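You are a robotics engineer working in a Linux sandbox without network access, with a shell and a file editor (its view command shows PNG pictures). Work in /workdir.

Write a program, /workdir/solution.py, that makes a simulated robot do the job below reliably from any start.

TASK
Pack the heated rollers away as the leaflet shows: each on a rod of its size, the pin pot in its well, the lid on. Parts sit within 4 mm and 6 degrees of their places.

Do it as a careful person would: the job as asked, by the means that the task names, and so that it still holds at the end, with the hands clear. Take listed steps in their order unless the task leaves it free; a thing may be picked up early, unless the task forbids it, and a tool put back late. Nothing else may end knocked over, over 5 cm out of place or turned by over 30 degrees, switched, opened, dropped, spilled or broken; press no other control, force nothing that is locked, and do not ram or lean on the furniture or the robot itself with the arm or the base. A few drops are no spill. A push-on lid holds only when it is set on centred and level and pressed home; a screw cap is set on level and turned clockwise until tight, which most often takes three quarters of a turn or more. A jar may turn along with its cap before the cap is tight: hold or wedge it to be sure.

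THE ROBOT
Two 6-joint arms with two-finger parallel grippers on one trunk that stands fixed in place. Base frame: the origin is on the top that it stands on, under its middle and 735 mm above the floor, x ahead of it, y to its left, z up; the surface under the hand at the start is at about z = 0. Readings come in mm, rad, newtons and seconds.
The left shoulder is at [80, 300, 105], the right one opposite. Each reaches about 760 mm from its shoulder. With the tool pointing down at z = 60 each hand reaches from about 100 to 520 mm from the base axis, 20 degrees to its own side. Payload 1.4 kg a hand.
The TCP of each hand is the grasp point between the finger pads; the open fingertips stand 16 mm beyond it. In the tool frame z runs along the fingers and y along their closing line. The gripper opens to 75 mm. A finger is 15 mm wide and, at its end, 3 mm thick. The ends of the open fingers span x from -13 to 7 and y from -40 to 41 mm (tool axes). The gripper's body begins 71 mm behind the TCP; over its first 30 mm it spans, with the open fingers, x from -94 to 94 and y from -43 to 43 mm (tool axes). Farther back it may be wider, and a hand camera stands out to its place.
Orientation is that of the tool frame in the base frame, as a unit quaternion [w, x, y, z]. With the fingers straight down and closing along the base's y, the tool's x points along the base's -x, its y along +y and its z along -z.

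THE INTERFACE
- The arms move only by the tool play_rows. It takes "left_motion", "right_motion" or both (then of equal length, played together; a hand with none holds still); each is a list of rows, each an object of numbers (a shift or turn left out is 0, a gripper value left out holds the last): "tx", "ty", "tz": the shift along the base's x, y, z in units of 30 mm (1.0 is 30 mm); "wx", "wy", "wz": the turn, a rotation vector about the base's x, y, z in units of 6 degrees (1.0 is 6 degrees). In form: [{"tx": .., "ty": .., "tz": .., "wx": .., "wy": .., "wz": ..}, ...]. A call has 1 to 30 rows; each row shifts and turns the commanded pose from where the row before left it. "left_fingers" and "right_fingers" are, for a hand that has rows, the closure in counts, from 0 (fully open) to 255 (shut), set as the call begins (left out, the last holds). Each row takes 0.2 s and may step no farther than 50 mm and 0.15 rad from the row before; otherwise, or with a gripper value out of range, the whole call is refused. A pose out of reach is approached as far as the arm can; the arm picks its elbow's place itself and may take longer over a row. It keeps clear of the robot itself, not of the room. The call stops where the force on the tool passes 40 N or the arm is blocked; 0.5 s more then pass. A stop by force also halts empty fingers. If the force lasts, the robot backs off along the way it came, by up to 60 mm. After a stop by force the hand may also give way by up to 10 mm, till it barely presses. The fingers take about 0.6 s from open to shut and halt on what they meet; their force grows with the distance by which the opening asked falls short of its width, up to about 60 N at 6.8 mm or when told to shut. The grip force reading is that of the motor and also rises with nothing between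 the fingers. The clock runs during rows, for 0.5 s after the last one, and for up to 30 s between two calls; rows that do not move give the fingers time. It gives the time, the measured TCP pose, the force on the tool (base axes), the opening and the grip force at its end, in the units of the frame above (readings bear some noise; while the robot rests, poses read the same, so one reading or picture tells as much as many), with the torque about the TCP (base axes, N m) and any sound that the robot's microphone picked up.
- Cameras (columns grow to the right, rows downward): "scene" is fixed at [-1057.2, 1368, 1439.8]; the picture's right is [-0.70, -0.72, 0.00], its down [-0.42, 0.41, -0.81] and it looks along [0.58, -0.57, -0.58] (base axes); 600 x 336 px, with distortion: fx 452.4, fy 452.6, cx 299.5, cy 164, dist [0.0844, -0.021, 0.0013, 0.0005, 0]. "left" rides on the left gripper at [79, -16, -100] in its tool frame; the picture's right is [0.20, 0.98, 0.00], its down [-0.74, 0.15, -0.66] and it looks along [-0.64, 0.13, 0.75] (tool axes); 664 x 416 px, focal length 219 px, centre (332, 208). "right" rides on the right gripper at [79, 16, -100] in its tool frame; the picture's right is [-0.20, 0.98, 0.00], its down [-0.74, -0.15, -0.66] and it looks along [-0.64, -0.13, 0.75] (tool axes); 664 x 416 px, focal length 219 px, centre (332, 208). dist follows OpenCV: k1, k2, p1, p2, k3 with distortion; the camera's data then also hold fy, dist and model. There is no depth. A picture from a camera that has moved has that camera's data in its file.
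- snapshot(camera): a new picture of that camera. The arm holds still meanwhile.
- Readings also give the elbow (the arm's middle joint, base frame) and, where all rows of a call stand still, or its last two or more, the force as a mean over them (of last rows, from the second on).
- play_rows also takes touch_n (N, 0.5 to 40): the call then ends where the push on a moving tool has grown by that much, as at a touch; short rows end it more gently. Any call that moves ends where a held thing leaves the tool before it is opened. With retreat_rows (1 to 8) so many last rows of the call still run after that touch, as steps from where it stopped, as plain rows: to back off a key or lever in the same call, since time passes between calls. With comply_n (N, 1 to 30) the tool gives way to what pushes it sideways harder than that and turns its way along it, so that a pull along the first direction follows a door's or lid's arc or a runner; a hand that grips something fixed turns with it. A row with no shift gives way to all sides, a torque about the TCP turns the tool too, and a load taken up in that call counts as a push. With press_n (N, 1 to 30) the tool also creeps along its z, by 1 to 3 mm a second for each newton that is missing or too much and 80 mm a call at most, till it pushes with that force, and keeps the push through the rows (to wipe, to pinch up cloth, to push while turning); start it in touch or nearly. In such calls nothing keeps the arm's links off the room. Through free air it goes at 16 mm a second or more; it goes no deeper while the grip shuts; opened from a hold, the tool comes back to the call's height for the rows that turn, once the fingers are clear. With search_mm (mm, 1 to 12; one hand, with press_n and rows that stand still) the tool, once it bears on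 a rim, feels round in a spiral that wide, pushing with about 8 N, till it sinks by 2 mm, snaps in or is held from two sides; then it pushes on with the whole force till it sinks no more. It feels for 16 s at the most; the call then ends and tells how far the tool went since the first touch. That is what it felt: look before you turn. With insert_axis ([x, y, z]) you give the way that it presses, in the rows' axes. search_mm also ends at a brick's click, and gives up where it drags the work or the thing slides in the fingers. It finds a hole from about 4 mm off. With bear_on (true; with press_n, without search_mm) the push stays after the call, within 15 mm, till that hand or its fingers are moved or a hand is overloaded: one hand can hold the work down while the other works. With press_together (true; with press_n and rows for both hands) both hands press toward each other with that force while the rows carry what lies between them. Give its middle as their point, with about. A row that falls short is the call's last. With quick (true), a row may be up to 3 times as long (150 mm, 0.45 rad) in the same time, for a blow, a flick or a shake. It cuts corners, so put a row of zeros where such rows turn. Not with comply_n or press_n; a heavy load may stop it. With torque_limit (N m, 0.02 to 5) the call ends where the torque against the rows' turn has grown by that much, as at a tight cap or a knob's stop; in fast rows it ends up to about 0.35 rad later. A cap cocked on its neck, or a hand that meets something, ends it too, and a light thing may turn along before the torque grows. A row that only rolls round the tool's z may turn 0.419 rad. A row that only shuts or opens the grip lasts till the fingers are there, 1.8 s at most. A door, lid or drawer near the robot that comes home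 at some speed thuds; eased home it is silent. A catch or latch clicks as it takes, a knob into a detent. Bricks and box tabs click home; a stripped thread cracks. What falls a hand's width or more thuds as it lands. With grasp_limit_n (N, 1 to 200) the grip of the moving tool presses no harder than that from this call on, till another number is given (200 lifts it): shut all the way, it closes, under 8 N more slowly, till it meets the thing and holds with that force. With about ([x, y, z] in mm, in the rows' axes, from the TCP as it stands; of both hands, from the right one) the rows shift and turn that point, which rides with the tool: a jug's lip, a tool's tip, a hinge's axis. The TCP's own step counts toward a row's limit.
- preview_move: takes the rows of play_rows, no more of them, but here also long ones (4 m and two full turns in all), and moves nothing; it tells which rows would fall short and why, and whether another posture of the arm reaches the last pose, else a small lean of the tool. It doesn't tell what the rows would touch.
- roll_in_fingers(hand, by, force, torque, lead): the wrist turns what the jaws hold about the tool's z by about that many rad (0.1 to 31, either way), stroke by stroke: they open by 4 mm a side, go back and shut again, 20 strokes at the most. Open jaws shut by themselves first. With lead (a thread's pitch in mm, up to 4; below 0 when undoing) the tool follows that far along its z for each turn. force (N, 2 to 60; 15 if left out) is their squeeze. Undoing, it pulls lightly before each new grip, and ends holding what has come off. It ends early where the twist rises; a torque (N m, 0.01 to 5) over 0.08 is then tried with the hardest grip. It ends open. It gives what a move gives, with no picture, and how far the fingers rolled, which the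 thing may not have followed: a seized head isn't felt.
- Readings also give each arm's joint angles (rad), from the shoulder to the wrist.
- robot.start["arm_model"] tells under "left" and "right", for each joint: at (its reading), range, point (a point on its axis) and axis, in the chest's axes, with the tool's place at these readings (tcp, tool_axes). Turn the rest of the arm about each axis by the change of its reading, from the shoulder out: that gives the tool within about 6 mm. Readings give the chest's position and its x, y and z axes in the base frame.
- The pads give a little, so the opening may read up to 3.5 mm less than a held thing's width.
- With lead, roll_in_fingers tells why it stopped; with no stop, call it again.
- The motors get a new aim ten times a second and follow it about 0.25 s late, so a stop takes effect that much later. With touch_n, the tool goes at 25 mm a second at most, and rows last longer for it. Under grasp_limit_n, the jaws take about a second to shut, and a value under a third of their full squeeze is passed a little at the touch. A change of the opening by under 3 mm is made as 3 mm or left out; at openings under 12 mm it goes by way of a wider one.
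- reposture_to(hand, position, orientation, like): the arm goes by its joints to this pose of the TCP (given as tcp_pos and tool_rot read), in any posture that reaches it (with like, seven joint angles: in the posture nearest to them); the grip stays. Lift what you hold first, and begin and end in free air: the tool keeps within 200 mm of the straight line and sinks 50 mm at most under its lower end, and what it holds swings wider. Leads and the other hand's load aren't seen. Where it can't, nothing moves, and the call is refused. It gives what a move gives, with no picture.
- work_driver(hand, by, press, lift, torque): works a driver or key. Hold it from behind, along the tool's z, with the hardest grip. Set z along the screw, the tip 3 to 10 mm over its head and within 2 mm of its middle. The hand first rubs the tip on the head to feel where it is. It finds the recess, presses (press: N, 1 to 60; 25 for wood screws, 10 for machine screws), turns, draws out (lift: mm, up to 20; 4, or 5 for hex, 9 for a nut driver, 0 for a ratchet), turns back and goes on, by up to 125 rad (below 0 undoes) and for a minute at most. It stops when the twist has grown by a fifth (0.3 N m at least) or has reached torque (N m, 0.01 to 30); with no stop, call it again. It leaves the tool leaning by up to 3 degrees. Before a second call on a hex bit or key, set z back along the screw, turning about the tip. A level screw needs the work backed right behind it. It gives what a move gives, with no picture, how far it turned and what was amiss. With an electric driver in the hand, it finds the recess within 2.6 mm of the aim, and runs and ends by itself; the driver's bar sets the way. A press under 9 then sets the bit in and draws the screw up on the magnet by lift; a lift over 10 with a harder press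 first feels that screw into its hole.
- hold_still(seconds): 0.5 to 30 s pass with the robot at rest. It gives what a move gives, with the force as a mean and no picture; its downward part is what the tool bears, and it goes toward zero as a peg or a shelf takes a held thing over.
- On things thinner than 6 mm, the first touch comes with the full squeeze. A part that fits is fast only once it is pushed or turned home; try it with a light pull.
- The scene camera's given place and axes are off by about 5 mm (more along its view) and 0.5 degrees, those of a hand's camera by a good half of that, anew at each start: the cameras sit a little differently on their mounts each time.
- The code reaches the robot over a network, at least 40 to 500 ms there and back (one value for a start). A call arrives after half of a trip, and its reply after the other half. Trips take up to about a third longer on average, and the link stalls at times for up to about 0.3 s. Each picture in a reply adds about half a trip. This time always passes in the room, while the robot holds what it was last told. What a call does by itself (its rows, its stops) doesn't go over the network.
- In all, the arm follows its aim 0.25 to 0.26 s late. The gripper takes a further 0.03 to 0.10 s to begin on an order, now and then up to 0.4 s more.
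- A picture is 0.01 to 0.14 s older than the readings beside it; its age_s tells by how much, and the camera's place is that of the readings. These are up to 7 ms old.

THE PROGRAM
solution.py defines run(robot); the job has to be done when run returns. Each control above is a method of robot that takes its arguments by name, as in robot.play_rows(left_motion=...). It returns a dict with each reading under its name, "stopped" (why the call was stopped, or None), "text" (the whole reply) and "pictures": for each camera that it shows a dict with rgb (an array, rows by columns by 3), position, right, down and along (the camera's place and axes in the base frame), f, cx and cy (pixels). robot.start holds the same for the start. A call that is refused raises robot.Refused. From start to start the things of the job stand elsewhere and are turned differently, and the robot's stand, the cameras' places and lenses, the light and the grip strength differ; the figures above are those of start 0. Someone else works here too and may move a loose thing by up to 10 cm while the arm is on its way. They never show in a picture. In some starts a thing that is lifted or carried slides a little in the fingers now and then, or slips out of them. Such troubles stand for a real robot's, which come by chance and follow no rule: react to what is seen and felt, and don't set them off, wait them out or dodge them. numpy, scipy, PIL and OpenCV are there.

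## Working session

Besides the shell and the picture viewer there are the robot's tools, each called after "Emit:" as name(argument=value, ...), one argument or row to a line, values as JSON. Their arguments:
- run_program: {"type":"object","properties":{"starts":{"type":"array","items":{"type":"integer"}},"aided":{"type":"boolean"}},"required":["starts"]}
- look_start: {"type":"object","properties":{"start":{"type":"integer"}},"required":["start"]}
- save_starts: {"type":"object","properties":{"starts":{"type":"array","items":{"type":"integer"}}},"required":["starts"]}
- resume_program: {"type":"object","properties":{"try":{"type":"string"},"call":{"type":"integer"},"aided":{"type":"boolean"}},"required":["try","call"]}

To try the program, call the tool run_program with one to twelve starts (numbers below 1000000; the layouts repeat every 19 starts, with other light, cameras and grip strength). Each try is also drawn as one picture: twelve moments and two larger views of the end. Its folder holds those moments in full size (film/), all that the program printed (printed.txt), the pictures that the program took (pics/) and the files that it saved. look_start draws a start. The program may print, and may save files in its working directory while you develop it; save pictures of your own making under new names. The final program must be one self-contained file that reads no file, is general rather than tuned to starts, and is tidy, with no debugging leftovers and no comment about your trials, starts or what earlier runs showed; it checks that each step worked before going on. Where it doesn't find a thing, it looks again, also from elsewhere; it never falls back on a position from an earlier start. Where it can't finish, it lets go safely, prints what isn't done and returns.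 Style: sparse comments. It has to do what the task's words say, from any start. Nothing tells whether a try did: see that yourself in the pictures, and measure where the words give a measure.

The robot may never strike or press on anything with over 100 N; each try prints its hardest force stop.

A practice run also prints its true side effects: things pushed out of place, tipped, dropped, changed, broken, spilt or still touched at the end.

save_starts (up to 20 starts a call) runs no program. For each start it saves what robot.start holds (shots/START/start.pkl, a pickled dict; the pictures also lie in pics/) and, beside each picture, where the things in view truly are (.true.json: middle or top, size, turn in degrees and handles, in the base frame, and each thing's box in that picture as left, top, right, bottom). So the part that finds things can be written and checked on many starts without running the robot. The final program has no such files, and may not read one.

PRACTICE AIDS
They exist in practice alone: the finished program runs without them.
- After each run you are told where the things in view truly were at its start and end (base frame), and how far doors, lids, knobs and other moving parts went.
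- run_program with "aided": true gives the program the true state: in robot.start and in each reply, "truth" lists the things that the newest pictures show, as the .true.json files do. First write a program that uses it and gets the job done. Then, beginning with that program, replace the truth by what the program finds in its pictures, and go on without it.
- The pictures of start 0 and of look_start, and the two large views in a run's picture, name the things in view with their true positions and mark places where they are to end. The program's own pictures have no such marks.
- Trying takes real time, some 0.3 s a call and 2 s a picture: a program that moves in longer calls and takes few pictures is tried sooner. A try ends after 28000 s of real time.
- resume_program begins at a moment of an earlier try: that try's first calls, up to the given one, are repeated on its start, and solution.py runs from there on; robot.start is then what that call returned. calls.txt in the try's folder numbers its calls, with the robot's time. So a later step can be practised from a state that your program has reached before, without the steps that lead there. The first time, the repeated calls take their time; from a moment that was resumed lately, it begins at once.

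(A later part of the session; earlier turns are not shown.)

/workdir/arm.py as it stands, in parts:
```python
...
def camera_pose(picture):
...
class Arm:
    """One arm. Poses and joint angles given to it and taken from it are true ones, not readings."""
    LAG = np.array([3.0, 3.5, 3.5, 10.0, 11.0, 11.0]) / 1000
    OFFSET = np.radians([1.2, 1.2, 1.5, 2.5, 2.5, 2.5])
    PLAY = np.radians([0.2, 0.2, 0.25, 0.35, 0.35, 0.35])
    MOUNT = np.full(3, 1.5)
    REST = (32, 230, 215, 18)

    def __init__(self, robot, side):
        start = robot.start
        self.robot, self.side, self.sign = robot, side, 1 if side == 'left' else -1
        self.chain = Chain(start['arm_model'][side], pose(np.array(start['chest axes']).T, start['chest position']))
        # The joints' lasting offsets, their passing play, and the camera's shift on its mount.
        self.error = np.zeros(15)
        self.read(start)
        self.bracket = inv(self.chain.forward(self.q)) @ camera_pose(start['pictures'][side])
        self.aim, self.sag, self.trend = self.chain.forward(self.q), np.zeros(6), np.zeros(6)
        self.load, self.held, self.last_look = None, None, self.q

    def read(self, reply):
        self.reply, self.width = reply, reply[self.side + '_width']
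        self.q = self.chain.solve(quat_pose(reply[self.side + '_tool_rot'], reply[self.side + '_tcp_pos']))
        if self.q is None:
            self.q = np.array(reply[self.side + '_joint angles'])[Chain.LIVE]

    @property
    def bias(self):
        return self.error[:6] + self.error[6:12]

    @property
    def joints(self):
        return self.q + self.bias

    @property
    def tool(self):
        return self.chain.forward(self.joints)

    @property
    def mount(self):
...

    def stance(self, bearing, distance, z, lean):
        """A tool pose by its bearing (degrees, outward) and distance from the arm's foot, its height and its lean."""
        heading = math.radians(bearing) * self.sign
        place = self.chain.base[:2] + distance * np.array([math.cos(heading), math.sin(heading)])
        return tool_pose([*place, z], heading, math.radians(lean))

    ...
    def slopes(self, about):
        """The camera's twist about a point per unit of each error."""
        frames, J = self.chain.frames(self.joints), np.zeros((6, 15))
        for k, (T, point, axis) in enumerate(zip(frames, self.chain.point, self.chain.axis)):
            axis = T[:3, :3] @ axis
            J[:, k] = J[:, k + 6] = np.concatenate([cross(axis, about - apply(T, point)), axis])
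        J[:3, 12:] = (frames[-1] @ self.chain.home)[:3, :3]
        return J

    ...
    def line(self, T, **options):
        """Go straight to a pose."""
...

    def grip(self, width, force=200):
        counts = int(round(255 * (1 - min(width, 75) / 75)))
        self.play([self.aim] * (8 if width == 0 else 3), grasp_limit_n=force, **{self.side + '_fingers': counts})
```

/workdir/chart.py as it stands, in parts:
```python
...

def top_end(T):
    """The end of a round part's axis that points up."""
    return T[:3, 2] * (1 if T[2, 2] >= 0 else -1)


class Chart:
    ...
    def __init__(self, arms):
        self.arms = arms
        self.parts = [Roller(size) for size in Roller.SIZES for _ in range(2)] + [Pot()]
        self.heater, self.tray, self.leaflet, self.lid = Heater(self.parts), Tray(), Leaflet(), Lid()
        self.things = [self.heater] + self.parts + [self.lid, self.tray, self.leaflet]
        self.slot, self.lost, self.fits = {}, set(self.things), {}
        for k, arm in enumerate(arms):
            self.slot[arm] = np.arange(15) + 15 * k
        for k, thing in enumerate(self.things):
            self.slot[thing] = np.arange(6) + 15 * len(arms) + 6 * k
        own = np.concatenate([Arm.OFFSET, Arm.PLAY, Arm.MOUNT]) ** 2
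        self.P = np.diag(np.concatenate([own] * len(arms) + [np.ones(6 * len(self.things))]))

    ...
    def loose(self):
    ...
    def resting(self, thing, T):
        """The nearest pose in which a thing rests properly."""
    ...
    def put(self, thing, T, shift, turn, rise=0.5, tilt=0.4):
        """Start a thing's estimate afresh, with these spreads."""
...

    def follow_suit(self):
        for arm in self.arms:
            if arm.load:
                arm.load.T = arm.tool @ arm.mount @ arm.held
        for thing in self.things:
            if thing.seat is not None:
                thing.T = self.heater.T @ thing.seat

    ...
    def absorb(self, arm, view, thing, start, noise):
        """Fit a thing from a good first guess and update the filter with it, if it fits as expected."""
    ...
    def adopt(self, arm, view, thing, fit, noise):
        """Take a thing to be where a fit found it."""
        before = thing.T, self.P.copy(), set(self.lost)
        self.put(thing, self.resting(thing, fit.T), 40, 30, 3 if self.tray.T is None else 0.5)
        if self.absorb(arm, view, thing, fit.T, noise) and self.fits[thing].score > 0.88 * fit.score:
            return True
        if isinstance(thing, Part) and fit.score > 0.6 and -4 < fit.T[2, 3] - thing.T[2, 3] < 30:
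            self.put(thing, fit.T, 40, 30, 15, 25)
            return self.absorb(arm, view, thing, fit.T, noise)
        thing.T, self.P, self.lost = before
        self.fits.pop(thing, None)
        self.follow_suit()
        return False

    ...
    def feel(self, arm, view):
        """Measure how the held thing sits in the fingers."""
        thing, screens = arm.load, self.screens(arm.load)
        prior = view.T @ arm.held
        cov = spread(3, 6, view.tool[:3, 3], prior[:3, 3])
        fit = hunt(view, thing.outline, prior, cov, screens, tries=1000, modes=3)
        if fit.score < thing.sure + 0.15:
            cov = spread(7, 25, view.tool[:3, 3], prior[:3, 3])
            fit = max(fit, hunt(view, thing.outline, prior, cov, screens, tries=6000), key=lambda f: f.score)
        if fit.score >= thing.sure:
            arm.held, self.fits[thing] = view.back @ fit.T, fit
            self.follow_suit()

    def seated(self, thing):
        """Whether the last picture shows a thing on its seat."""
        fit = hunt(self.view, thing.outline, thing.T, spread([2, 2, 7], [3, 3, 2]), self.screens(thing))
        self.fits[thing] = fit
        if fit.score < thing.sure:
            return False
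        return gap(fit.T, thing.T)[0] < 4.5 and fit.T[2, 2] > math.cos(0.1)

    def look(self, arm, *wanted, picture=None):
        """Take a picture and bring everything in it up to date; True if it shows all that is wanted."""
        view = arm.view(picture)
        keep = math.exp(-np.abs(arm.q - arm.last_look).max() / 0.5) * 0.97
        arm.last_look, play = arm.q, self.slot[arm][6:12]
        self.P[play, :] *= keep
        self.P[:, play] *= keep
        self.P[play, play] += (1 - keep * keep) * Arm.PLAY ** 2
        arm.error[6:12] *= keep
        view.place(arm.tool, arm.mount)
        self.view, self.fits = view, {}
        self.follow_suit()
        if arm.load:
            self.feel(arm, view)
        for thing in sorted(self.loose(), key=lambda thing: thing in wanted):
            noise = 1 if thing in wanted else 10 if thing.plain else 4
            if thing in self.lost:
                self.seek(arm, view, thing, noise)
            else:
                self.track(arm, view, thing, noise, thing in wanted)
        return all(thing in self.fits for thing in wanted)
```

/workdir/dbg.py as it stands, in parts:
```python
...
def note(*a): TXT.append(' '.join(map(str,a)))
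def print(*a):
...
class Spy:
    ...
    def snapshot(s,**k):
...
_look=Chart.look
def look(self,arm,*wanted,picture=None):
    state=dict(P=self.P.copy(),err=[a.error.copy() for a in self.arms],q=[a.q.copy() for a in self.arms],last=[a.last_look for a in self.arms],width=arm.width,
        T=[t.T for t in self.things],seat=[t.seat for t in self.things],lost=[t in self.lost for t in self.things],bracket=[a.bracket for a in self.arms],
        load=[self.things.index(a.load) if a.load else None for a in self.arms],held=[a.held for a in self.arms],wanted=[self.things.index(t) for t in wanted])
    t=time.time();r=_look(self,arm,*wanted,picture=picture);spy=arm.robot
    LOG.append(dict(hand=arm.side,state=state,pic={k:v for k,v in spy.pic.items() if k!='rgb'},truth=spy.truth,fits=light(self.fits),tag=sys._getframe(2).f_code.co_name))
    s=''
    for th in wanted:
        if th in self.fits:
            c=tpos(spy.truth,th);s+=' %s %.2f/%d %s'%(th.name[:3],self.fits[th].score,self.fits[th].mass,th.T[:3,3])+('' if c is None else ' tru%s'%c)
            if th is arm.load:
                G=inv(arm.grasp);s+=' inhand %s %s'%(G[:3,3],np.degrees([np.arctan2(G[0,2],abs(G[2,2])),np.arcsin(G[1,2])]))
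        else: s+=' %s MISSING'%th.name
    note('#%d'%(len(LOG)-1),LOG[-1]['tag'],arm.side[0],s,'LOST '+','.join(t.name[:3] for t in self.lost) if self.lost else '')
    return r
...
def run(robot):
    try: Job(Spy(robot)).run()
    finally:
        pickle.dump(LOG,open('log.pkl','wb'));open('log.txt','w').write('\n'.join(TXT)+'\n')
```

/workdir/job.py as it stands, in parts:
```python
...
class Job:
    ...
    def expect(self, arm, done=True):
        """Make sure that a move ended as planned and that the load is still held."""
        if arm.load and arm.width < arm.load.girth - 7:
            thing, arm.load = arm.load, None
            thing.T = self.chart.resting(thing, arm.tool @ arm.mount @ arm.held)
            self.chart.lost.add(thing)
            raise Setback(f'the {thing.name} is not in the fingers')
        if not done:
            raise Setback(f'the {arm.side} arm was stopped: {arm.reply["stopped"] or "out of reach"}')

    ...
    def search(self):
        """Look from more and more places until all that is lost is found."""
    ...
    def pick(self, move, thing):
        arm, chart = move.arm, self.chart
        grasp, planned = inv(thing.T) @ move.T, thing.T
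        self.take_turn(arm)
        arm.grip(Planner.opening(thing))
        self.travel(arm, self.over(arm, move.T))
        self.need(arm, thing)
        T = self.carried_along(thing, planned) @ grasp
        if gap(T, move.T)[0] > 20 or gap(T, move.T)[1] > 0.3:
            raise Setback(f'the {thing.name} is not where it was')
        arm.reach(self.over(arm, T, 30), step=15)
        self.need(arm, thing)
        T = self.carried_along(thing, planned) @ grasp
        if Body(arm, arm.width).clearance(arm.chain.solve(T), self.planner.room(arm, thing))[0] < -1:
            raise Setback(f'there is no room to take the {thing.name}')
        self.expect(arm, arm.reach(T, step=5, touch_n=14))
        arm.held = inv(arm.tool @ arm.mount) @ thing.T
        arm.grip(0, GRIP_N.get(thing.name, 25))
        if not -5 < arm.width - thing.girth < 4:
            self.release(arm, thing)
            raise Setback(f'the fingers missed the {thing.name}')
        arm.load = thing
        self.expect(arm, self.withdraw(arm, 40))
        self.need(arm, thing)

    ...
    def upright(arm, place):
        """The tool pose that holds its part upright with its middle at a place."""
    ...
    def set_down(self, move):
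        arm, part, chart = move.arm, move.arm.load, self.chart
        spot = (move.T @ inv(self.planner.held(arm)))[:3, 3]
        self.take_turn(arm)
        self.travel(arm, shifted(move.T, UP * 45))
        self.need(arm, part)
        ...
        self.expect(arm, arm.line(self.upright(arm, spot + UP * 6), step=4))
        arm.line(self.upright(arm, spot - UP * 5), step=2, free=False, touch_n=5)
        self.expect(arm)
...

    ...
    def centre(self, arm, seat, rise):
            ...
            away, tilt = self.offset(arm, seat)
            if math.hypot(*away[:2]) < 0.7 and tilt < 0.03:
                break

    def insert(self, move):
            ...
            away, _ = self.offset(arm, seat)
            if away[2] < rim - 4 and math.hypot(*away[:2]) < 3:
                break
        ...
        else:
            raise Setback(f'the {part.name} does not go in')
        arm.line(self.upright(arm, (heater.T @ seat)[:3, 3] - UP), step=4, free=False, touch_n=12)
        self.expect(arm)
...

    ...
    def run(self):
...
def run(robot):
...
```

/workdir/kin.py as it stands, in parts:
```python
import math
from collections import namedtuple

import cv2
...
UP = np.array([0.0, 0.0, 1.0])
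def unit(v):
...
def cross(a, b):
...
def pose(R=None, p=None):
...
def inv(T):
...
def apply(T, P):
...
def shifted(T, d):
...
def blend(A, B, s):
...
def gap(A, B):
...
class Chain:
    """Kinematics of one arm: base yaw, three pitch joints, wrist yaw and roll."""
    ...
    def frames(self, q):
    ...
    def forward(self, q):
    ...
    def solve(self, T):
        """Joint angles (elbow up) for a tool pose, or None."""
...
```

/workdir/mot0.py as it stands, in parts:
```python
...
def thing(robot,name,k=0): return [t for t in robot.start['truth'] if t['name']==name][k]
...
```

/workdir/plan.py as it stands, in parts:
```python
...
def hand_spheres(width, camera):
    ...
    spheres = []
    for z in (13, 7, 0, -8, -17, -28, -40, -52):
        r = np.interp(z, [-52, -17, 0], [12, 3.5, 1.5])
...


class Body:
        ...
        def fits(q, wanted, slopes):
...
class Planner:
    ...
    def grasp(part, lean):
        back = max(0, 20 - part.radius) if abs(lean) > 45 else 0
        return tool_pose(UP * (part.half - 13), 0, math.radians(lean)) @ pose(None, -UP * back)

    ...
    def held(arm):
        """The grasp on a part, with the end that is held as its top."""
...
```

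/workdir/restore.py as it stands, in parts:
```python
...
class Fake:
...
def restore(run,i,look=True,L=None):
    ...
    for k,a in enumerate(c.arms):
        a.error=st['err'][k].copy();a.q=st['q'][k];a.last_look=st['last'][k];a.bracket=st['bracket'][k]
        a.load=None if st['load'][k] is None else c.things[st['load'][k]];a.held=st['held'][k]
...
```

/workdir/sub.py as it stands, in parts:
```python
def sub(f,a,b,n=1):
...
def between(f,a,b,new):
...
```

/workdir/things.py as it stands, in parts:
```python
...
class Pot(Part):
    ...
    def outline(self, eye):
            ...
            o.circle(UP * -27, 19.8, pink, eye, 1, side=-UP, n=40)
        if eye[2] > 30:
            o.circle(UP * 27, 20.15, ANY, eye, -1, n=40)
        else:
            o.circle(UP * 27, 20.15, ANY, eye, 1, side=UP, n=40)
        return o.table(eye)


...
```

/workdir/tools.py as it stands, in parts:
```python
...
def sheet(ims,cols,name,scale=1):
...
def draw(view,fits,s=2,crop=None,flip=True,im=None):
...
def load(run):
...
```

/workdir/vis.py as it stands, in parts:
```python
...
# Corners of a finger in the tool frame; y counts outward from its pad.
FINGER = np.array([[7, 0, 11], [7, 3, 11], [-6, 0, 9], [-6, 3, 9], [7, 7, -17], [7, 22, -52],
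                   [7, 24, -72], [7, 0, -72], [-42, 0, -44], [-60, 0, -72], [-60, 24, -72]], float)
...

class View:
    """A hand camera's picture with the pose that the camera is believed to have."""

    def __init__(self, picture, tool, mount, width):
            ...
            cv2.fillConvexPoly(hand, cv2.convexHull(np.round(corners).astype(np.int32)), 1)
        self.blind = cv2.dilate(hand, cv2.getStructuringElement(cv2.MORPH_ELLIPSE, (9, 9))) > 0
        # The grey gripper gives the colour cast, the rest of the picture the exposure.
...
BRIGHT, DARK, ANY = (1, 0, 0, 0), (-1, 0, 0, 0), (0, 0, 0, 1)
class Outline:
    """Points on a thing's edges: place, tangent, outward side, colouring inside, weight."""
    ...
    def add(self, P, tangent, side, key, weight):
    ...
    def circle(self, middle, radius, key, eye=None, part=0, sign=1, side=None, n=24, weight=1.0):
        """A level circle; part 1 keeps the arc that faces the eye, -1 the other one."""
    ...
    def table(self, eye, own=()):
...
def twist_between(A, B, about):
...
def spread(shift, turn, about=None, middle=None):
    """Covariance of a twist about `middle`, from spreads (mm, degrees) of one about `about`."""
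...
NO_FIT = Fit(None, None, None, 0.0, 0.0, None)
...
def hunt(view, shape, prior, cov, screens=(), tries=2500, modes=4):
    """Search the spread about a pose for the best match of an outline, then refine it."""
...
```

```bash
cd /workdir && sed -n '296,336p' runs/011_start5/log.txt | cut -c1-250; python show.py 011_start5 "[89,90,91,100,110,133]" crop 2>&1 | tail -3; python show.py runs/011_start5 "[89,90,91,100,110,133]" crop
```

```text
    l travel<insert 21 err [ 0.2 -0.3  0.3] F [-0.3  0.2 -0.4] w 39.2 16.1 t 474.2
#87 insert l  hea 0.74/156 [351.5 184.5   2.2] tru[362. 173.  48.] pin 0.61/28 [393.  259.3 138.4] tru[395. 244. 141.] inhand [-9.6  1.9  9.1] [-34.5   0.7] 
    l centre<insert 2 err [-3.1  3.2 -3.1] F [ 1.5 -1.   0.9] w 39.2 16.6 t 476.1
#88 centre l  hea 0.74/156 [351.7 184.4   2.2] tru[362. 173.  48.] pin 0.60/28 [392.1 253.6 138.3] tru[393. 238. 141.] inhand [-9.6  1.9  9.2] [-34.5   0.1] 
      away [-0.7 -0.7 65.1] tilt 0.8
    l centre<insert 2 err [-2.8  2.4 -3.8] F [ 1.5 -1.3 -0.3] w 39.2 16.7 t 478.0
#89 centre l  hea 0.74/156 [351.8 184.6   2.2] tru[362. 173.  48.] pin 0.63/29 [391.8 254.8 139.3] tru[393. 239. 142.] inhand [-9.5  2.2  9. ] [-34.5   0.4] 
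      away [-1.1  0.1 66.2] tilt 0.5
    l centre<insert 2 err [-2.7  0.3 -3.2] F [-1.4  0.4 -2.2] w 39.2 16.5 t 480.0
#90 centre l  hea 0.74/155 [351.7 183.5   2.2] tru[362. 173.  48.] pin 0.63/29 [393.3 253.9 141.9] tru[394. 240. 144.] inhand [-9.6  1.8  9. ] [-34.3   1.4] 
      away [ 0.8  0.3 68.8] tilt 0.6
    l centre<insert 2 err [ 0.1  0.6 -0.9] F [-1.9  0.3 -2.5] w 39.2 16.7 t 481.9
#91 centre l  hea 0.74/153 [351.7 183.3   2.2] tru[362. 173.  48.] pin 0.62/29 [393.2 253.9 142.4] tru[394. 240. 145.] inhand [-9.6  2.1  9. ] [-34.5   0.5] 
      away [ 0.3  1.1 69.3] tilt 1.1
    l centre<insert 2 err [-2.9  2.5 -2.2] F [ 2.9 -1.7  0.8] w 39.2 15.9 t 483.8
#92 centre l  hea 0.74/156 [352.  184.1   2.2] tru[362. 173.  48.] pin 0.60/28 [392.4 251.9 142. ] tru[393. 237. 145.] inhand [-9.6  1.2  9. ] [-34.3   1.6] 
      away [-0.4 -3.  68.9] tilt 1.5
    l centre<insert 2 err [-3.4  0.4 -1.4] F [-0.8  1.  -0.1] w 39.2 16.2 t 485.8
#93 centre l  hea 0.74/154 [351.8 183.4   2.2] tru[362. 173.  48.] pin 0.61/28 [392.6 255.7 141.4] tru[394. 242. 144.] inhand [-9.4  2.2  9. ] [-34.4   0.6] 
      away [-0.3  2.9 68.3] tilt 1.1
    l centre<insert 7 err [-4.3  3.7 -1.8] F [-0.4 -0.7  0.7] w 39.2 16.3 t 488.7
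#94 centre l  hea 0.69/111 [351.2 183.2   2.2] tru[362. 173.  48.] pin 0.61/22 [390.8 251.3  89.8] tru[394. 238.  92.] inhand [-8.6  1.7  8.1] [-34.2  -0.4] 
      away [-1.5 -1.6 16.8] tilt 0.9
    l centre<insert 2 err [-4.1  2.4 -3.6] F [ 1.1  0.1 -2.7] w 39.2 16.1 t 490.6
#95 centre l  hea 0.67/107 [350.9 184.    2.2] tru[362. 173.  48.] pin 0.62/23 [390.9 254.5  89.7] tru[395. 240.  92.] inhand [-8.4  2.   7.7] [-33.9  -0.2] 
      away [-0.8  0.2 16.6] tilt 0.4
    l centre<insert 2 err [-4.   1.1 -2.5] F [-2.5  1.  -1.2] w 39.2 16.1 t 492.4
#96 centre l  hea 0.72/117 [350.8 183.2   2.2] tru[362. 173.  48.] pin 0.68/23 [388.4 253.1  95.9] tru[398. 241.  95.] inhand [-5.7  1.2  1.7] [-28.   -0.4] 
      away [-0.3  0.3 23. ] tilt 6.3
    l centre<insert 3 err [-1.   2.1 -0.9] F [-2.4  0.  -1.9] w 39.2 16.3 t 494.5
#97 centre l  hea 0.73/118 [350.8 183.8   2.2] tru[362. 173.  48.] pin 0.65/26 [395.7 255.   85.9] tru[400. 240.  90.] inhand [-8.2  1.9  7.9] [-34.7  -0.2] 
      away [ 1.   0.5 13. ] tilt 6.7
    l centre<insert 3 err [-4.9  1.4 -3.8] F [3.7 0.5 1.2] w 39.2 15.7 t 496.5
#98 centre l  hea 0.68/107 [350.2 183.    2.2] tru[362. 173.  48.] pin 0.60/22 [390.4 253.9  89. ] tru[395. 241.  91.] inhand [-8.5  1.7  8. ] [-34.2  -0.2] 
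      away [-0.6  0.9 15.9] tilt 0.3
    l centre<insert 2 err [-0.9  2.6 -0.7] F [-1.3  1.2 -1.4] w 39.2 16.1 t 498.4
#99 centre l  hea 0.70/114 [350.2 182.6   2.2] tru[362. 173.  48.] pin 0.67/22 [385.4 250.1  94.7] tru[395. 238.  94.] inhand [-5.7  1.1  1.7] [-27.9  -0.5] 
      away [-2.7 -2.3 21.8] tilt 6.3
    l insert 12 err [2.1 1.6 0.6] F [-2.8  1.2 -1.4] w 39.2 16.0 t 502.2
#100 insert l  hea 0.64/91 [350.1 182.8   2.2] tru[362. 173.  48.] pin 0.81/16 [393.9 253.7  78.3] tru[405. 242.  78.] inhand [-5.3  0.9  1.3] [-28.1   0.5] 
      away [3.3 0.5 5.2] tilt 1.0
    run=run if os.path.isdir(run) else glob.glob(f'runs/{run}_*')[0]
                                       ~~~~~~~~~~~~~~~~~~~~~~~~~~^^^
IndexError: list index out of range
```

View /workdir/v/a.png

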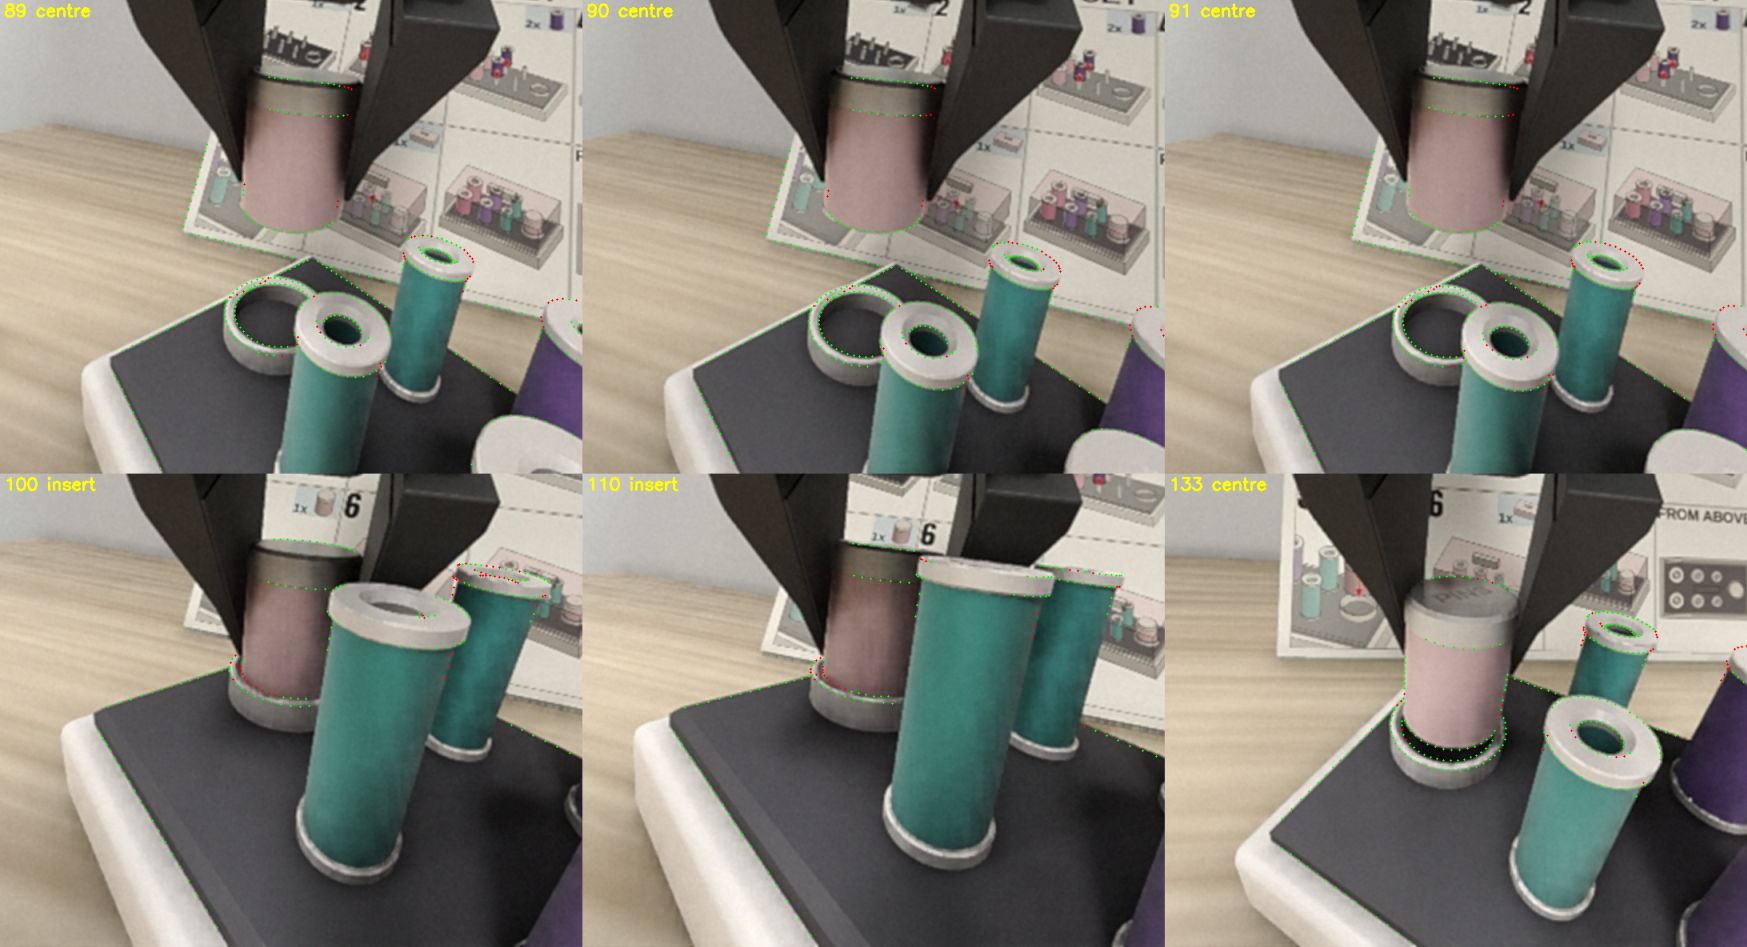

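```bash
cd /workdir && sed -n '280,296p' runs/011_start5/log.txt | cut -c1-250; for r in runs/011_* runs/010_*; do echo $r; grep "pin .*inhand" $r/log.txt | sed 's/.*pin \([0-9./]*\) .*inhand/\1/' | sed -n '1p;2p;$p'; done
```

```text
    l withdraw<release 7 err [-0.1  1.2 -2.8] F [ 0.1 -0.1 -2.1] w 35.5 0.2 t 442.9
#83 confirm l  hea 0.79/279 [350.8 184.7   2.3] tru[362. 173.  48.] 
      seated small roller True 0.74 (array([ 0.8, -0. ,  0.8]), np.float64(0.7))
    l grip<pick 3 err [-0.3  0.7 -2.6] F [-0.3 -0.1 -1.3] w 60.7 0.1 t 446.6
    l travel<pick 21 err [-0.4  0.1  2. ] F [-1.3  2.4 -0.4] w 60.7 0.1 t 451.7
#84 pick l  pin 0.52/45 [ 348.6 -189.9   29.9] tru[ 345. -193.   31.] 
    l reach<pick 2 err [-2.3  4.8 -5.2] F [ 2.4 -5.2  0.6] w 60.7 0.1 t 453.4
    l reach<pick 2 err [0.5 1.1 1.6] F [-2.6  6.6 -1.1] w 60.7 0.1 t 454.6
    l reach<pick 2 err [-0.4  0.5  1. ] F [-1.6  2.4 -0.3] w 60.7 0.2 t 455.8
#85 pick l  pin 0.64/56 [ 349.  -188.9   29.9] tru[ 345. -193.   31.] 
    l reach<pick 5 err [-3.7  3.1 -5.7] F [ 3.  -5.6  0.7] w 60.7 0.1 t 458.4
    l reach<pick 5 err [-0.7  0.8 -2.9] F [ 1.4 -4.2 -0.4] w 60.7 0.0 t 460.4
    l reach<pick 4 err [-1.3 -0.7 -0.1] F [-2.2  4.3 -1.4] w 60.7 0.0 t 462.3
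    l grip<pick 8 err [-1.5  0.4 -0.8] F [-0.5  0.7 -0.1] w 39.2 16.8 t 466.3
    l withdraw<pick 5 err [-0.3 -0.3  0.3] F [-3.2  6.1 -1.5] w 39.2 16.5 t 468.1
#86 pick l  pin 0.65/29 [ 354.5 -187.8   54.2] tru[ 346. -188.   59.] inhand [-8.6  1.1  8. ] [-34.1   1.7] 
    l travel<insert 21 err [ 0.2 -0.3  0.3] F [-0.3  0.2 -0.4] w 39.2 16.1 t 474.2
runs/011_start1
0.71/37 [ 3.8  0.2 12.5] [-29.1  -0.7] 
0.65/33 [5.3 0.7 9.8] [-28.1   0.3] 
0.60/19 [ 5.8  0.3 10.2] [-29.1  -0.4] 
runs/011_start2
0.61/32 [2.  2.5 9.5] [-28.7  -0.5] 
0.68/34 [3.  2.6 9.4] [-28.3  -0.1] 
0.70/23 [4.9 2.7 6.9] [-28.3  -0.2] 
runs/011_start3
runs/011_start4
0.71/40 [ 6.6  0.3 16.4] [-19.3   0.3] 
0.72/41 [ 6.7  0.2 16.5] [-19.5   0.1] 
0.74/27 [ 7.4  0.1 15.8] [-20.   -0.1] 
runs/011_start5
0.65/29 [-8.6  1.1  8. ] [-34.1   1.7] 
0.61/28 [-9.6  1.9  9.1] [-34.5   0.7] 
0.61/22 [ 6.5  0.5 13.2] [-22.1  -0.4] 
runs/011_start6
0.78/45 [ 7.2 -1.  14.3] [-29.2  -0.6] 
0.66/38 [ 7.1 -1.1 14.5] [-29.1  -0.5] 
0.65/25 [ 8.5 -0.7 13. ] [-35.4  -1.1] 
runs/010_start0
0.71/38 [ 3.5 -0.2 13.7] [-20.3  -0.3] 
0.75/41 [ 3.8  0.1 12.9] [-20.6  -0.9] 
0.78/25 [ 4.9  0.1 11.7] [-21.1  -0.1] 
runs/010_start1
runs/010_start2
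runs/010_start3
runs/010_start4
runs/010_start5grep: runs/010_start5/log.txt: No such file or directory
```

```bash
cd /workdir && cat > t_pot.py <<'E'
from restore import *
L=load('runs/011_start5');ims=[]
for i in (84,85,86):
    job,arm=restore('runs/011_start5',i,L=L);c=job.chart;pot=c.parts[-1]
    print(i,pot.T[:3,3],pot.T[:3,2],'prior inhand',None if not arm.load else (arm.mount@L[i]['state']['held'][0])[:3,3], None if not arm.load else inv(arm.mount@L[i]['state']['held'][0])[:3,2:])
    ims.append(draw(c.view,[c.fits.get(pot)],5,(640,640)))
sheet(ims,3,'v/a.png',.9)
E
python t_pot.py
```

```text
84 [ 348.64 -189.92   29.89] [-0.01  0.04  1.  ] prior inhand None None
85 [ 349.01 -188.93   29.89] [-0.02  0.04  1.  ] prior inhand None None
86 [ 354.48 -187.83   54.22] [ 0.06 -0.04  1.  ] prior inhand [-3.92 -1.56  2.54] [[ 0.08  0.85]
 [-0.48  4.84]
 [-0.87  0.33]]
```

View /workdir/v/a.png

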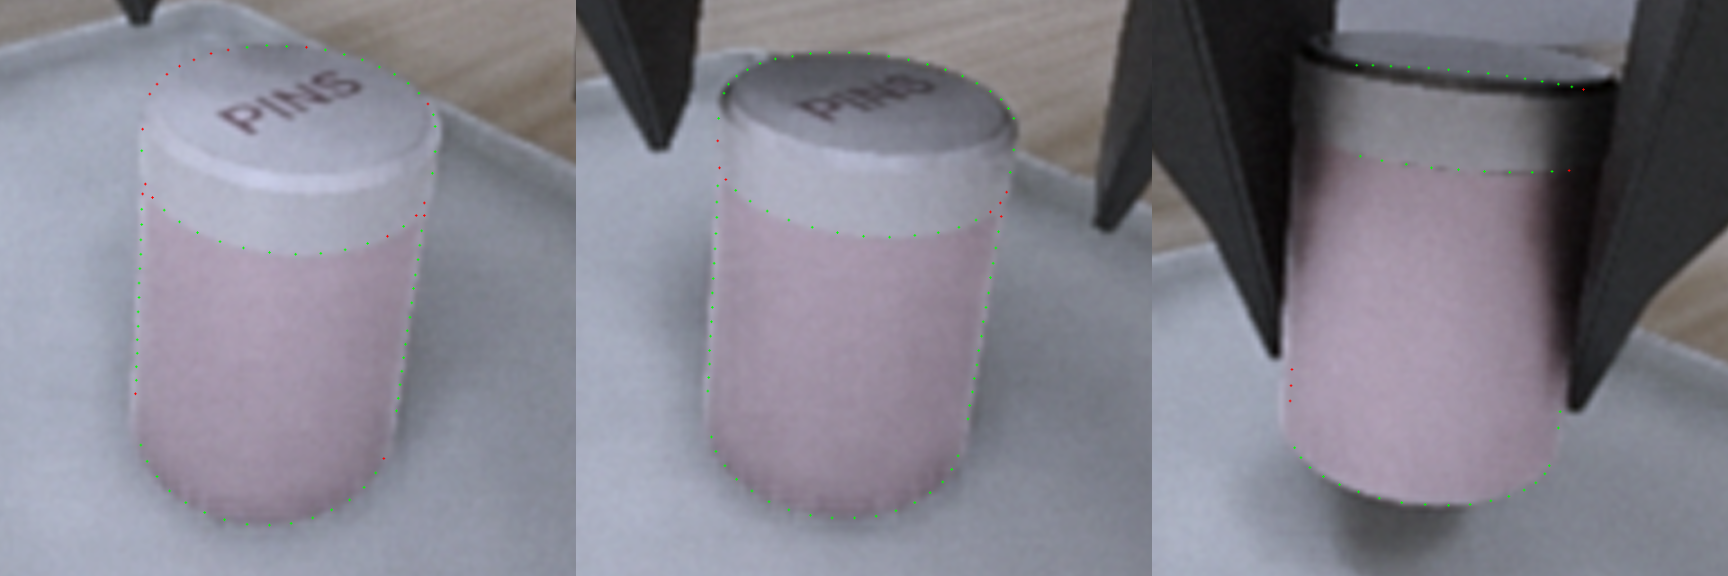

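```bash
cd /workdir && cat > e1.py <<'E'
from sub import *
sub('kin.py','import math\n','import math\nimport re\n')
between('vis.py','FINGER = np.array','class View','''FINGER = np.array([[7, 0, 13], [7, 3, 13], [-10, 0, 13], [-10, 3, 13], [8, 6, -14], [9, 21, -53],
                   [7, 24, -72], [7, 0, -72], [-46, 0, -41], [-60, 0, -72], [-60, 24, -72]], float)
PALM = np.array([[x, y, z] for x in (7, -94) for y in (-48, 48) for z in (-66, -100)], float)


''')
sub('vis.py','MORPH_ELLIPSE, (9, 9)','MORPH_ELLIPSE, (7, 7)')
sub('things.py','''        if eye[2] > 30:
            o.circle(UP * 27, 20.15, ANY, eye, -1, n=40)
        else:
            o.circle(UP * 27, 20.15, ANY, eye, 1, side=UP, n=40)
''','''        o.circle(UP * 26.2, 20.4, ANY, eye, 1, side=UP, n=40)
        if eye[2] > 33:
            o.circle(UP * 27, 20.15, ANY, eye, -1, n=40)
''')
between('arm.py','    MOUNT = np.full','    def read','''    REST = (32, 230, 215, 18)

    def __init__(self, robot, side):
        start = robot.start
        self.robot, self.side, self.sign = robot, side, 1 if side == 'left' else -1
        self.chain = Chain(start['arm_model'][side], pose(np.array(start['chest axes']).T, start['chest position']))
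        # The joints' lasting offsets and their passing play.
        self.error = np.zeros(12)
        self.read(start)
        self.aim, self.sag, self.trend = self.chain.forward(self.q), np.zeros(6), np.zeros(6)
        self.load, self.held, self.last_look = None, None, self.q
        # The camera's place on the hand as the readings have it, and as it truly is.
        self.bracket = self.mount = inv(self.aim) @ camera_pose(start['pictures'][side])
        self.looks, self.gauged = 1, 0.5
        self.gauge(start['pictures'][side])

''')
between('arm.py','    @property\n    def bias','    @property\n    def joints','''    @property
    def bias(self):
        return self.error[:6] + self.error[6:]

''')
between('arm.py','    @property\n    def mount','    def stance','''    @property
    def grasp(self):
        """The tool's pose in the frame of what it holds."""
        return inv(self.held)

''')
between('arm.py','        frames, J = self.chain.frames','    def follow','''        frames, J = self.chain.frames(self.joints), np.zeros((6, 6))
        for k, (T, point, axis) in enumerate(zip(frames, self.chain.point, self.chain.axis)):
            axis = T[:3, :3] @ axis
            J[:, k] = np.concatenate([cross(axis, about - apply(T, point)), axis])
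        return np.hstack([J, J])

    def outline(self, eye):
        """The edges of the open gripper that its own camera sees."""
        o = Outline()
        for s in (1, -1):
            for a, b, side in (([-13, 0, 8.4], [-42.7, 0, -35.7], [-1, -s, 0]), ([7, 0, 12.4], [7, 3, 12.4], UP),
                               ([6.3, 3.1, 8.5], [7.7, 5.6, -11.8], [0, s, 0]), ([8, 6.6, -16.2], [9.3, 19.6, -50.9], [0, s, 0])):
                a, b = (np.add(p, [0, 37.5, 0]) * [1, s, 1] for p in (a, b))
                o.line(a, b, side, DARK, 1.9)
        o.line([6.1, -8 * self.sign, -72.7], [6.1, -29 * self.sign, -72.7], UP, DARK, 1.3)
        return o.table(eye)

    def gauge(self, picture):
        """Find how the camera sits on the hand, from where the open fingers show in its picture."""
        if self.width > 74.5 and self.gauged < 0.85:
            view = View(picture, np.eye(4), self.bracket, self.width)
            view.blind[:] = False
            cov = spread(2.5, 0.4, view.eye, np.zeros(3))
            cov[:3, :3] += 9 * np.outer(view.T[:3, 2], view.T[:3, 2])
            fit = hunt(view, self.outline, np.eye(4), cov)
            if fit.score > self.gauged:
                self.mount, self.gauged = inv(fit.T) @ view.T, fit.score

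    def view(self):
        self.read(self.robot.snapshot(camera=self.side))
        picture = self.reply['pictures'][self.side]
        # The camera's place is read more finely than the tool's.
        self.looks += 1
        self.bracket = blend(self.bracket, inv(self.chain.forward(self.q)) @ camera_pose(picture), 1 / self.looks)
        q = self.chain.solve(camera_pose(picture) @ inv(self.bracket))
        self.q = self.q if q is None else q
        self.gauge(picture)
        return View(picture, self.tool, self.mount, self.width)

    def play(self, aims, **options):
        """Play a list of commanded poses; True unless it was cut short."""
        for k in range(0, len(aims), 30):
            poses, rows = [self.aim] + aims[k:k + 30], []
            for A, B in zip(poses, poses[1:]):
                step = twist_between(A, B, A[:3, 3]) / np.repeat([30, math.radians(6)], 3)
                rows.append(dict(zip(('tx', 'ty', 'tz', 'wx', 'wy', 'wz'), map(float, step))))
            self.read(self.robot.play_rows(**{self.side + '_motion': rows}, **options))
            self.aim = poses[-1]
            if self.reply['stopped'] or 'out of reach' in self.reply['text']:
                self.aim = self.left_off(poses)
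                return False
        return True

    def left_off(self, poses):
        """The commanded pose after a call that was cut short."""
        here, row = self.chain.forward(self.q), re.search(r"row (\\d+).*on the row's line", self.reply['text'])
        if not row:
            return here
        A, B = poses[int(row[1]) - 1], poses[int(row[1])]
        way = B[:3, 3] - A[:3, 3]
        along = unit(way) * (unit(way) @ (here[:3, 3] - B[:3, 3]))
        return shifted(B, along)

''')
sub('arm.py','''    def grip(self''','''    def lower(self, T, force, step):
        """Go down to a pose, or until something bears the hand; friction alone does not stop it twice."""
        for _ in range(5):
            before = self.tool
            if self.line(T, step=step, free=False, touch_n=force) or gap(self.tool, before)[0] < 2:
                break

    def grip(self''')
sub('chart.py','np.arange(15) + 15 * k','np.arange(12) + 12 * k')
sub('chart.py','15 * len(arms)','12 * len(arms)')
sub('chart.py','Arm.PLAY, Arm.MOUNT]','Arm.PLAY]')
sub('chart.py','arm.tool @ arm.mount @ arm.held','arm.tool @ arm.held')
sub('job.py','arm.tool @ arm.mount @ arm.held','arm.tool @ arm.held',0)
sub('job.py','inv(arm.tool @ arm.mount) @ thing.T','pinched(inv(arm.tool) @ thing.T)')
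sub('chart.py','''def top_end(T)''','''def pinched(T):
    """A pose in the tool frame, centred and squared as the pads leave it."""
    y, z = np.array([0, math.copysign(1, T[1, 1]), 0]), unit(T[:3, 2] * [1, 0, 1])
    return pose(np.column_stack([cross(y, z), y, z]), T[:3, 3] * [1, 0, 1])


def top_end(T)''')
between('chart.py','        prior = view.T @ arm.held','    def seated','''        prior, axes, fit = view.tool @ pinched(arm.held), np.kron(np.eye(2), view.tool[:3, :3]), NO_FIT
        for shift, turn, tries in (([2.5, 0.8, 2.5], [1.3, 4, 1.3], 1000), ([8, 1, 8], [2, 25, 2], 6000)):
            if fit.score < thing.sure + 0.2:
                cov = axes @ spread(shift, turn, np.zeros(3), arm.held[:3, 3]) @ axes.T
                other = hunt(view, thing.outline, prior, cov, screens, tries)
                fit = other if other.score > fit.score + 0.05 else fit
        if fit.score >= thing.sure:
            arm.held, self.fits[thing] = inv(view.tool) @ fit.T, fit
            self.follow_suit()

''')
sub('chart.py','def look(self, arm, *wanted, picture=None):','def look(self, arm, *wanted):')
sub('chart.py','arm.view(picture)','arm.view()')
sub('chart.py','self.slot[arm][6:12]','self.slot[arm][6:]');sub('chart.py','arm.error[6:12]','arm.error[6:]')
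sub('dbg.py','def look(self,arm,*wanted,picture=None):','def look(self,arm,*wanted):');sub('dbg.py',',*wanted,picture=picture)',',*wanted)')
sub('dbg.py','bracket=[a.bracket for a in self.arms],','bracket=[a.bracket for a in self.arms],mount=[a.mount for a in self.arms],')
sub('dbg.py','''    try: Job(Spy(robot)).run()''','''    try:
        job=Job(Spy(robot));note([(a.gauged,(inv(a.bracket)@a.mount)[:3,3]) for a in job.arms.values()]);job.run()''')
sub('restore.py',"a.bracket=st['bracket'][k]","a.bracket=st['bracket'][k];a.mount=st['mount'][k];a.gauged=1;a.looks=1e9;a.read=lambda r,a=a:setattr(a,'reply',r)")
# planning
between('plan.py','    for z in (13, 7','    palm =','''    for z in (14.5, 7, 0, -8, -17, -28, -40, -52):
        r = np.interp(z, [-52, -17, 0], [11, 3.5, 1.5])
        back = np.interp(z, [-52, -41, 10], [-55, -46, -13])
        for x in np.linspace(back + r, 8 - r, 3 if z > -20 else 4):
            spheres += [[x, s * (width / 2 + r), z, r] for s in (1, -1)]
''')
sub('plan.py','back = max(0, 20 - part.radius) if abs(lean) > 45 else 0','back = (24 - part.radius) / math.sin(math.radians(abs(lean))) if abs(lean) > 45 else 0')
sub('job.py','arm.line(self.upright(arm, spot - UP * 5), step=2, free=False, touch_n=5)','arm.lower(self.upright(arm, spot - UP * 8), 5, 2)')
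sub('job.py','math.hypot(*away[:2]) < 3:','math.hypot(*away[:2]) < 8:')
sub('job.py','math.hypot(*away[:2]) < 0.7 and','math.hypot(*away[:2]) < 1 and')
sub('job.py','arm.line(self.upright(arm, (heater.T @ seat)[:3, 3] - UP), step=4, free=False, touch_n=12)','arm.lower(self.upright(arm, (heater.T @ seat)[:3, 3] - UP), 10, 4)')
sub('chart.py','''        if self.absorb(arm, view, thing, fit.T, noise) and self.fits[thing].score > 0.88 * fit.score:
''','''        if self.absorb(arm, view, thing, fit.T, noise) and self.fits[thing].score > 0.88 * fit.score:
            if thing is self.tray:
                for part in set(self.parts) & set(self.loose()) - self.lost:
                    self.put(part, self.resting(part, part.T), 4, 4)
''')
E
python e1.py && ./build.sh dev && cat > t_g.py <<'E'
from restore import *
import time
for s in range(0,19,3):
    t=time.time();j=Job(Fake(start(s)));print(s,[(round(a.gauged,2),twist_between(a.bracket,a.mount,a.bracket[:3,3])*[1,1,1,57,57,57]) for a in j.arms.values()],round(time.time()-t,1))
E
python t_g.py; python t_plan.py 2>&1 | tail -30
```

```text
1762 solution.py
0 [(np.float64(0.94), array([-1.12,  0.95,  3.48,  0.27, -0.08, -0.21])), (np.float64(0.88), array([-1.22,  1.84,  0.15, -0.11, -0.02, -0.06]))] 0.3
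3 [(np.float64(0.92), array([ 2.41, -0.1 , -1.32,  0.54,  0.21, -0.26])), (np.float64(0.93), array([-0.16,  2.41, -1.81, -0.4 , -0.26,  0.11]))] 0.2
6 [(np.float64(0.97), array([ 4.42,  1.36,  0.85,  0.16,  0.14, -0.15])), (np.float64(0.92), array([-2.96,  0.39,  3.42, -0.23, -0.16,  0.25]))] 0.2
9 [(np.float64(0.95), array([ 2.1 , -1.27,  1.38,  0.44,  0.15, -0.14])), (np.float64(0.9), array([ 2.71, -1.84, -2.27, -0.29, -0.12,  0.34]))] 0.2
12 [(np.float64(0.95), array([-2.96,  1.09, -0.18,  0.12,  0.03, -0.12])), (np.float64(0.89), array([-1.02, -1.52,  0.73, -0.33, -0.12,  0.28]))] 0.2
15 [(np.float64(0.93), array([-0.15,  0.77,  2.32,  0.48,  0.09, -0.29])), (np.float64(0.95), array([-3.46, -1.82,  3.14, -0.4 , -0.2 ,  0.41]))] 0.2
18 [(np.float64(0.94), array([ 1.04,  2.7 , -2.15,  0.31,  0.17, -0.27])), (np.float64(0.86), array([-0.46, -1.18, -2.37, -0.37, -0.05,  0.24]))] 0.2
```

```bash
cd /workdir && cat t_plan.py; cat t_lid.py | head -30
```

```text
from tools import *
from plan import *
import time,sys
np.set_printoptions(suppress=True,linewidth=220,precision=2)
class Rob: pass
NAME={'heater':'roller heater','tray':'roller tray','leaflet':'roller leaflet','lid':'roller heater lid','pin pot':'hair pin pot'}
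def setup(s):
    r=Rob();r.start=start(s);arms=[Arm(r,'left'),Arm(r,'right')];ch=Chart(arms);n={}
    for th in ch.things:
        name=NAME.get(th.name) or th.name.replace(' ',' hair ');k=n[name]=n.get(name,-1)+1
        T=true_pose(s,name,k);ch.put(th,ch.resting(th,T) if ch.tray.T is not None else T,1,1)
    for a in arms:
        hd=a.sign*.5;a.q=a.chain.solve(tool_pose(a.chain.base*[1,1,0]+[230*np.cos(hd),230*np.sin(hd),200],hd,.3))
    return arms,ch,Planner(ch)
def desc(m):
    if m.arm is None: return 'NONE'
    z=m.T[:3,2];x=m.T[:3,0];lean=np.degrees(np.arctan2(-x[2],-z[2]))
    return '%s%.0f/%.1f'%(m.arm.side[0],lean,m.cost)
if __name__=='__main__':
  for s in map(int,sys.argv[1:]):
    arms,ch,pl=setup(s);t=time.time();out=[]
    for name,seats in [(k+' roller',[pose(None,[x,y,73]) for y in(31,-31)]) for k,(x,r) in Heater.RODS.items()]+[('pin pot',[pose(None,[81,0,69])])]:
        for part in sorted([p for p in ch.parts if p.name==name],key=lambda p:-abs(p.T[2,2])):
            o=name[:3]+':'
            for hop in range(3):
                m=pl.fetch(part,seats);o+=desc(m)
                if m.arm is None: break
                a=m.arm;a.load=part;a.held=inv(m.T@a.mount)@part.T
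                d=pl.deliver(a,seats);a.load=None;T=d.T@a.mount@a.held
                if d.seat is not None:
                    part.seat=d.seat;seats=[x for x in seats if x is not d.seat];ch.follow_suit();break
                part.T=T;o+='>(%d,%d)'%tuple(T[:2,3])
            out.append(o)
    print(s,' '.join(out),'lid',desc(pl.lid_fetch()),'%.0fs'%(time.time()-t))
from t_plan import *
for s in range(19):
    arms,ch,pl=setup(s);a=arms[0];H=ch.heater.T;L=ch.lid.T
    out=[]
    for lean in range(-40,46,5):
        G=tool_pose(UP*103.5,0,math.radians(lean))
        def top(T):
            best=-1
            for S in (SPINS[0],SPINS[12]):
                for h in range(0,125,5):
                    if a.solve(shifted(T@S@G,UP*h),.06) is None: break
                    best=max(best,h)
            return best
        out.append('%3d/%-3d'%(top(L),top(shifted(H,UP*36.5))))
    print('%2d'%s,' '.join(out))
print('  ',' '.join('%4d   '%l for l in range(-40,46,5)))
```

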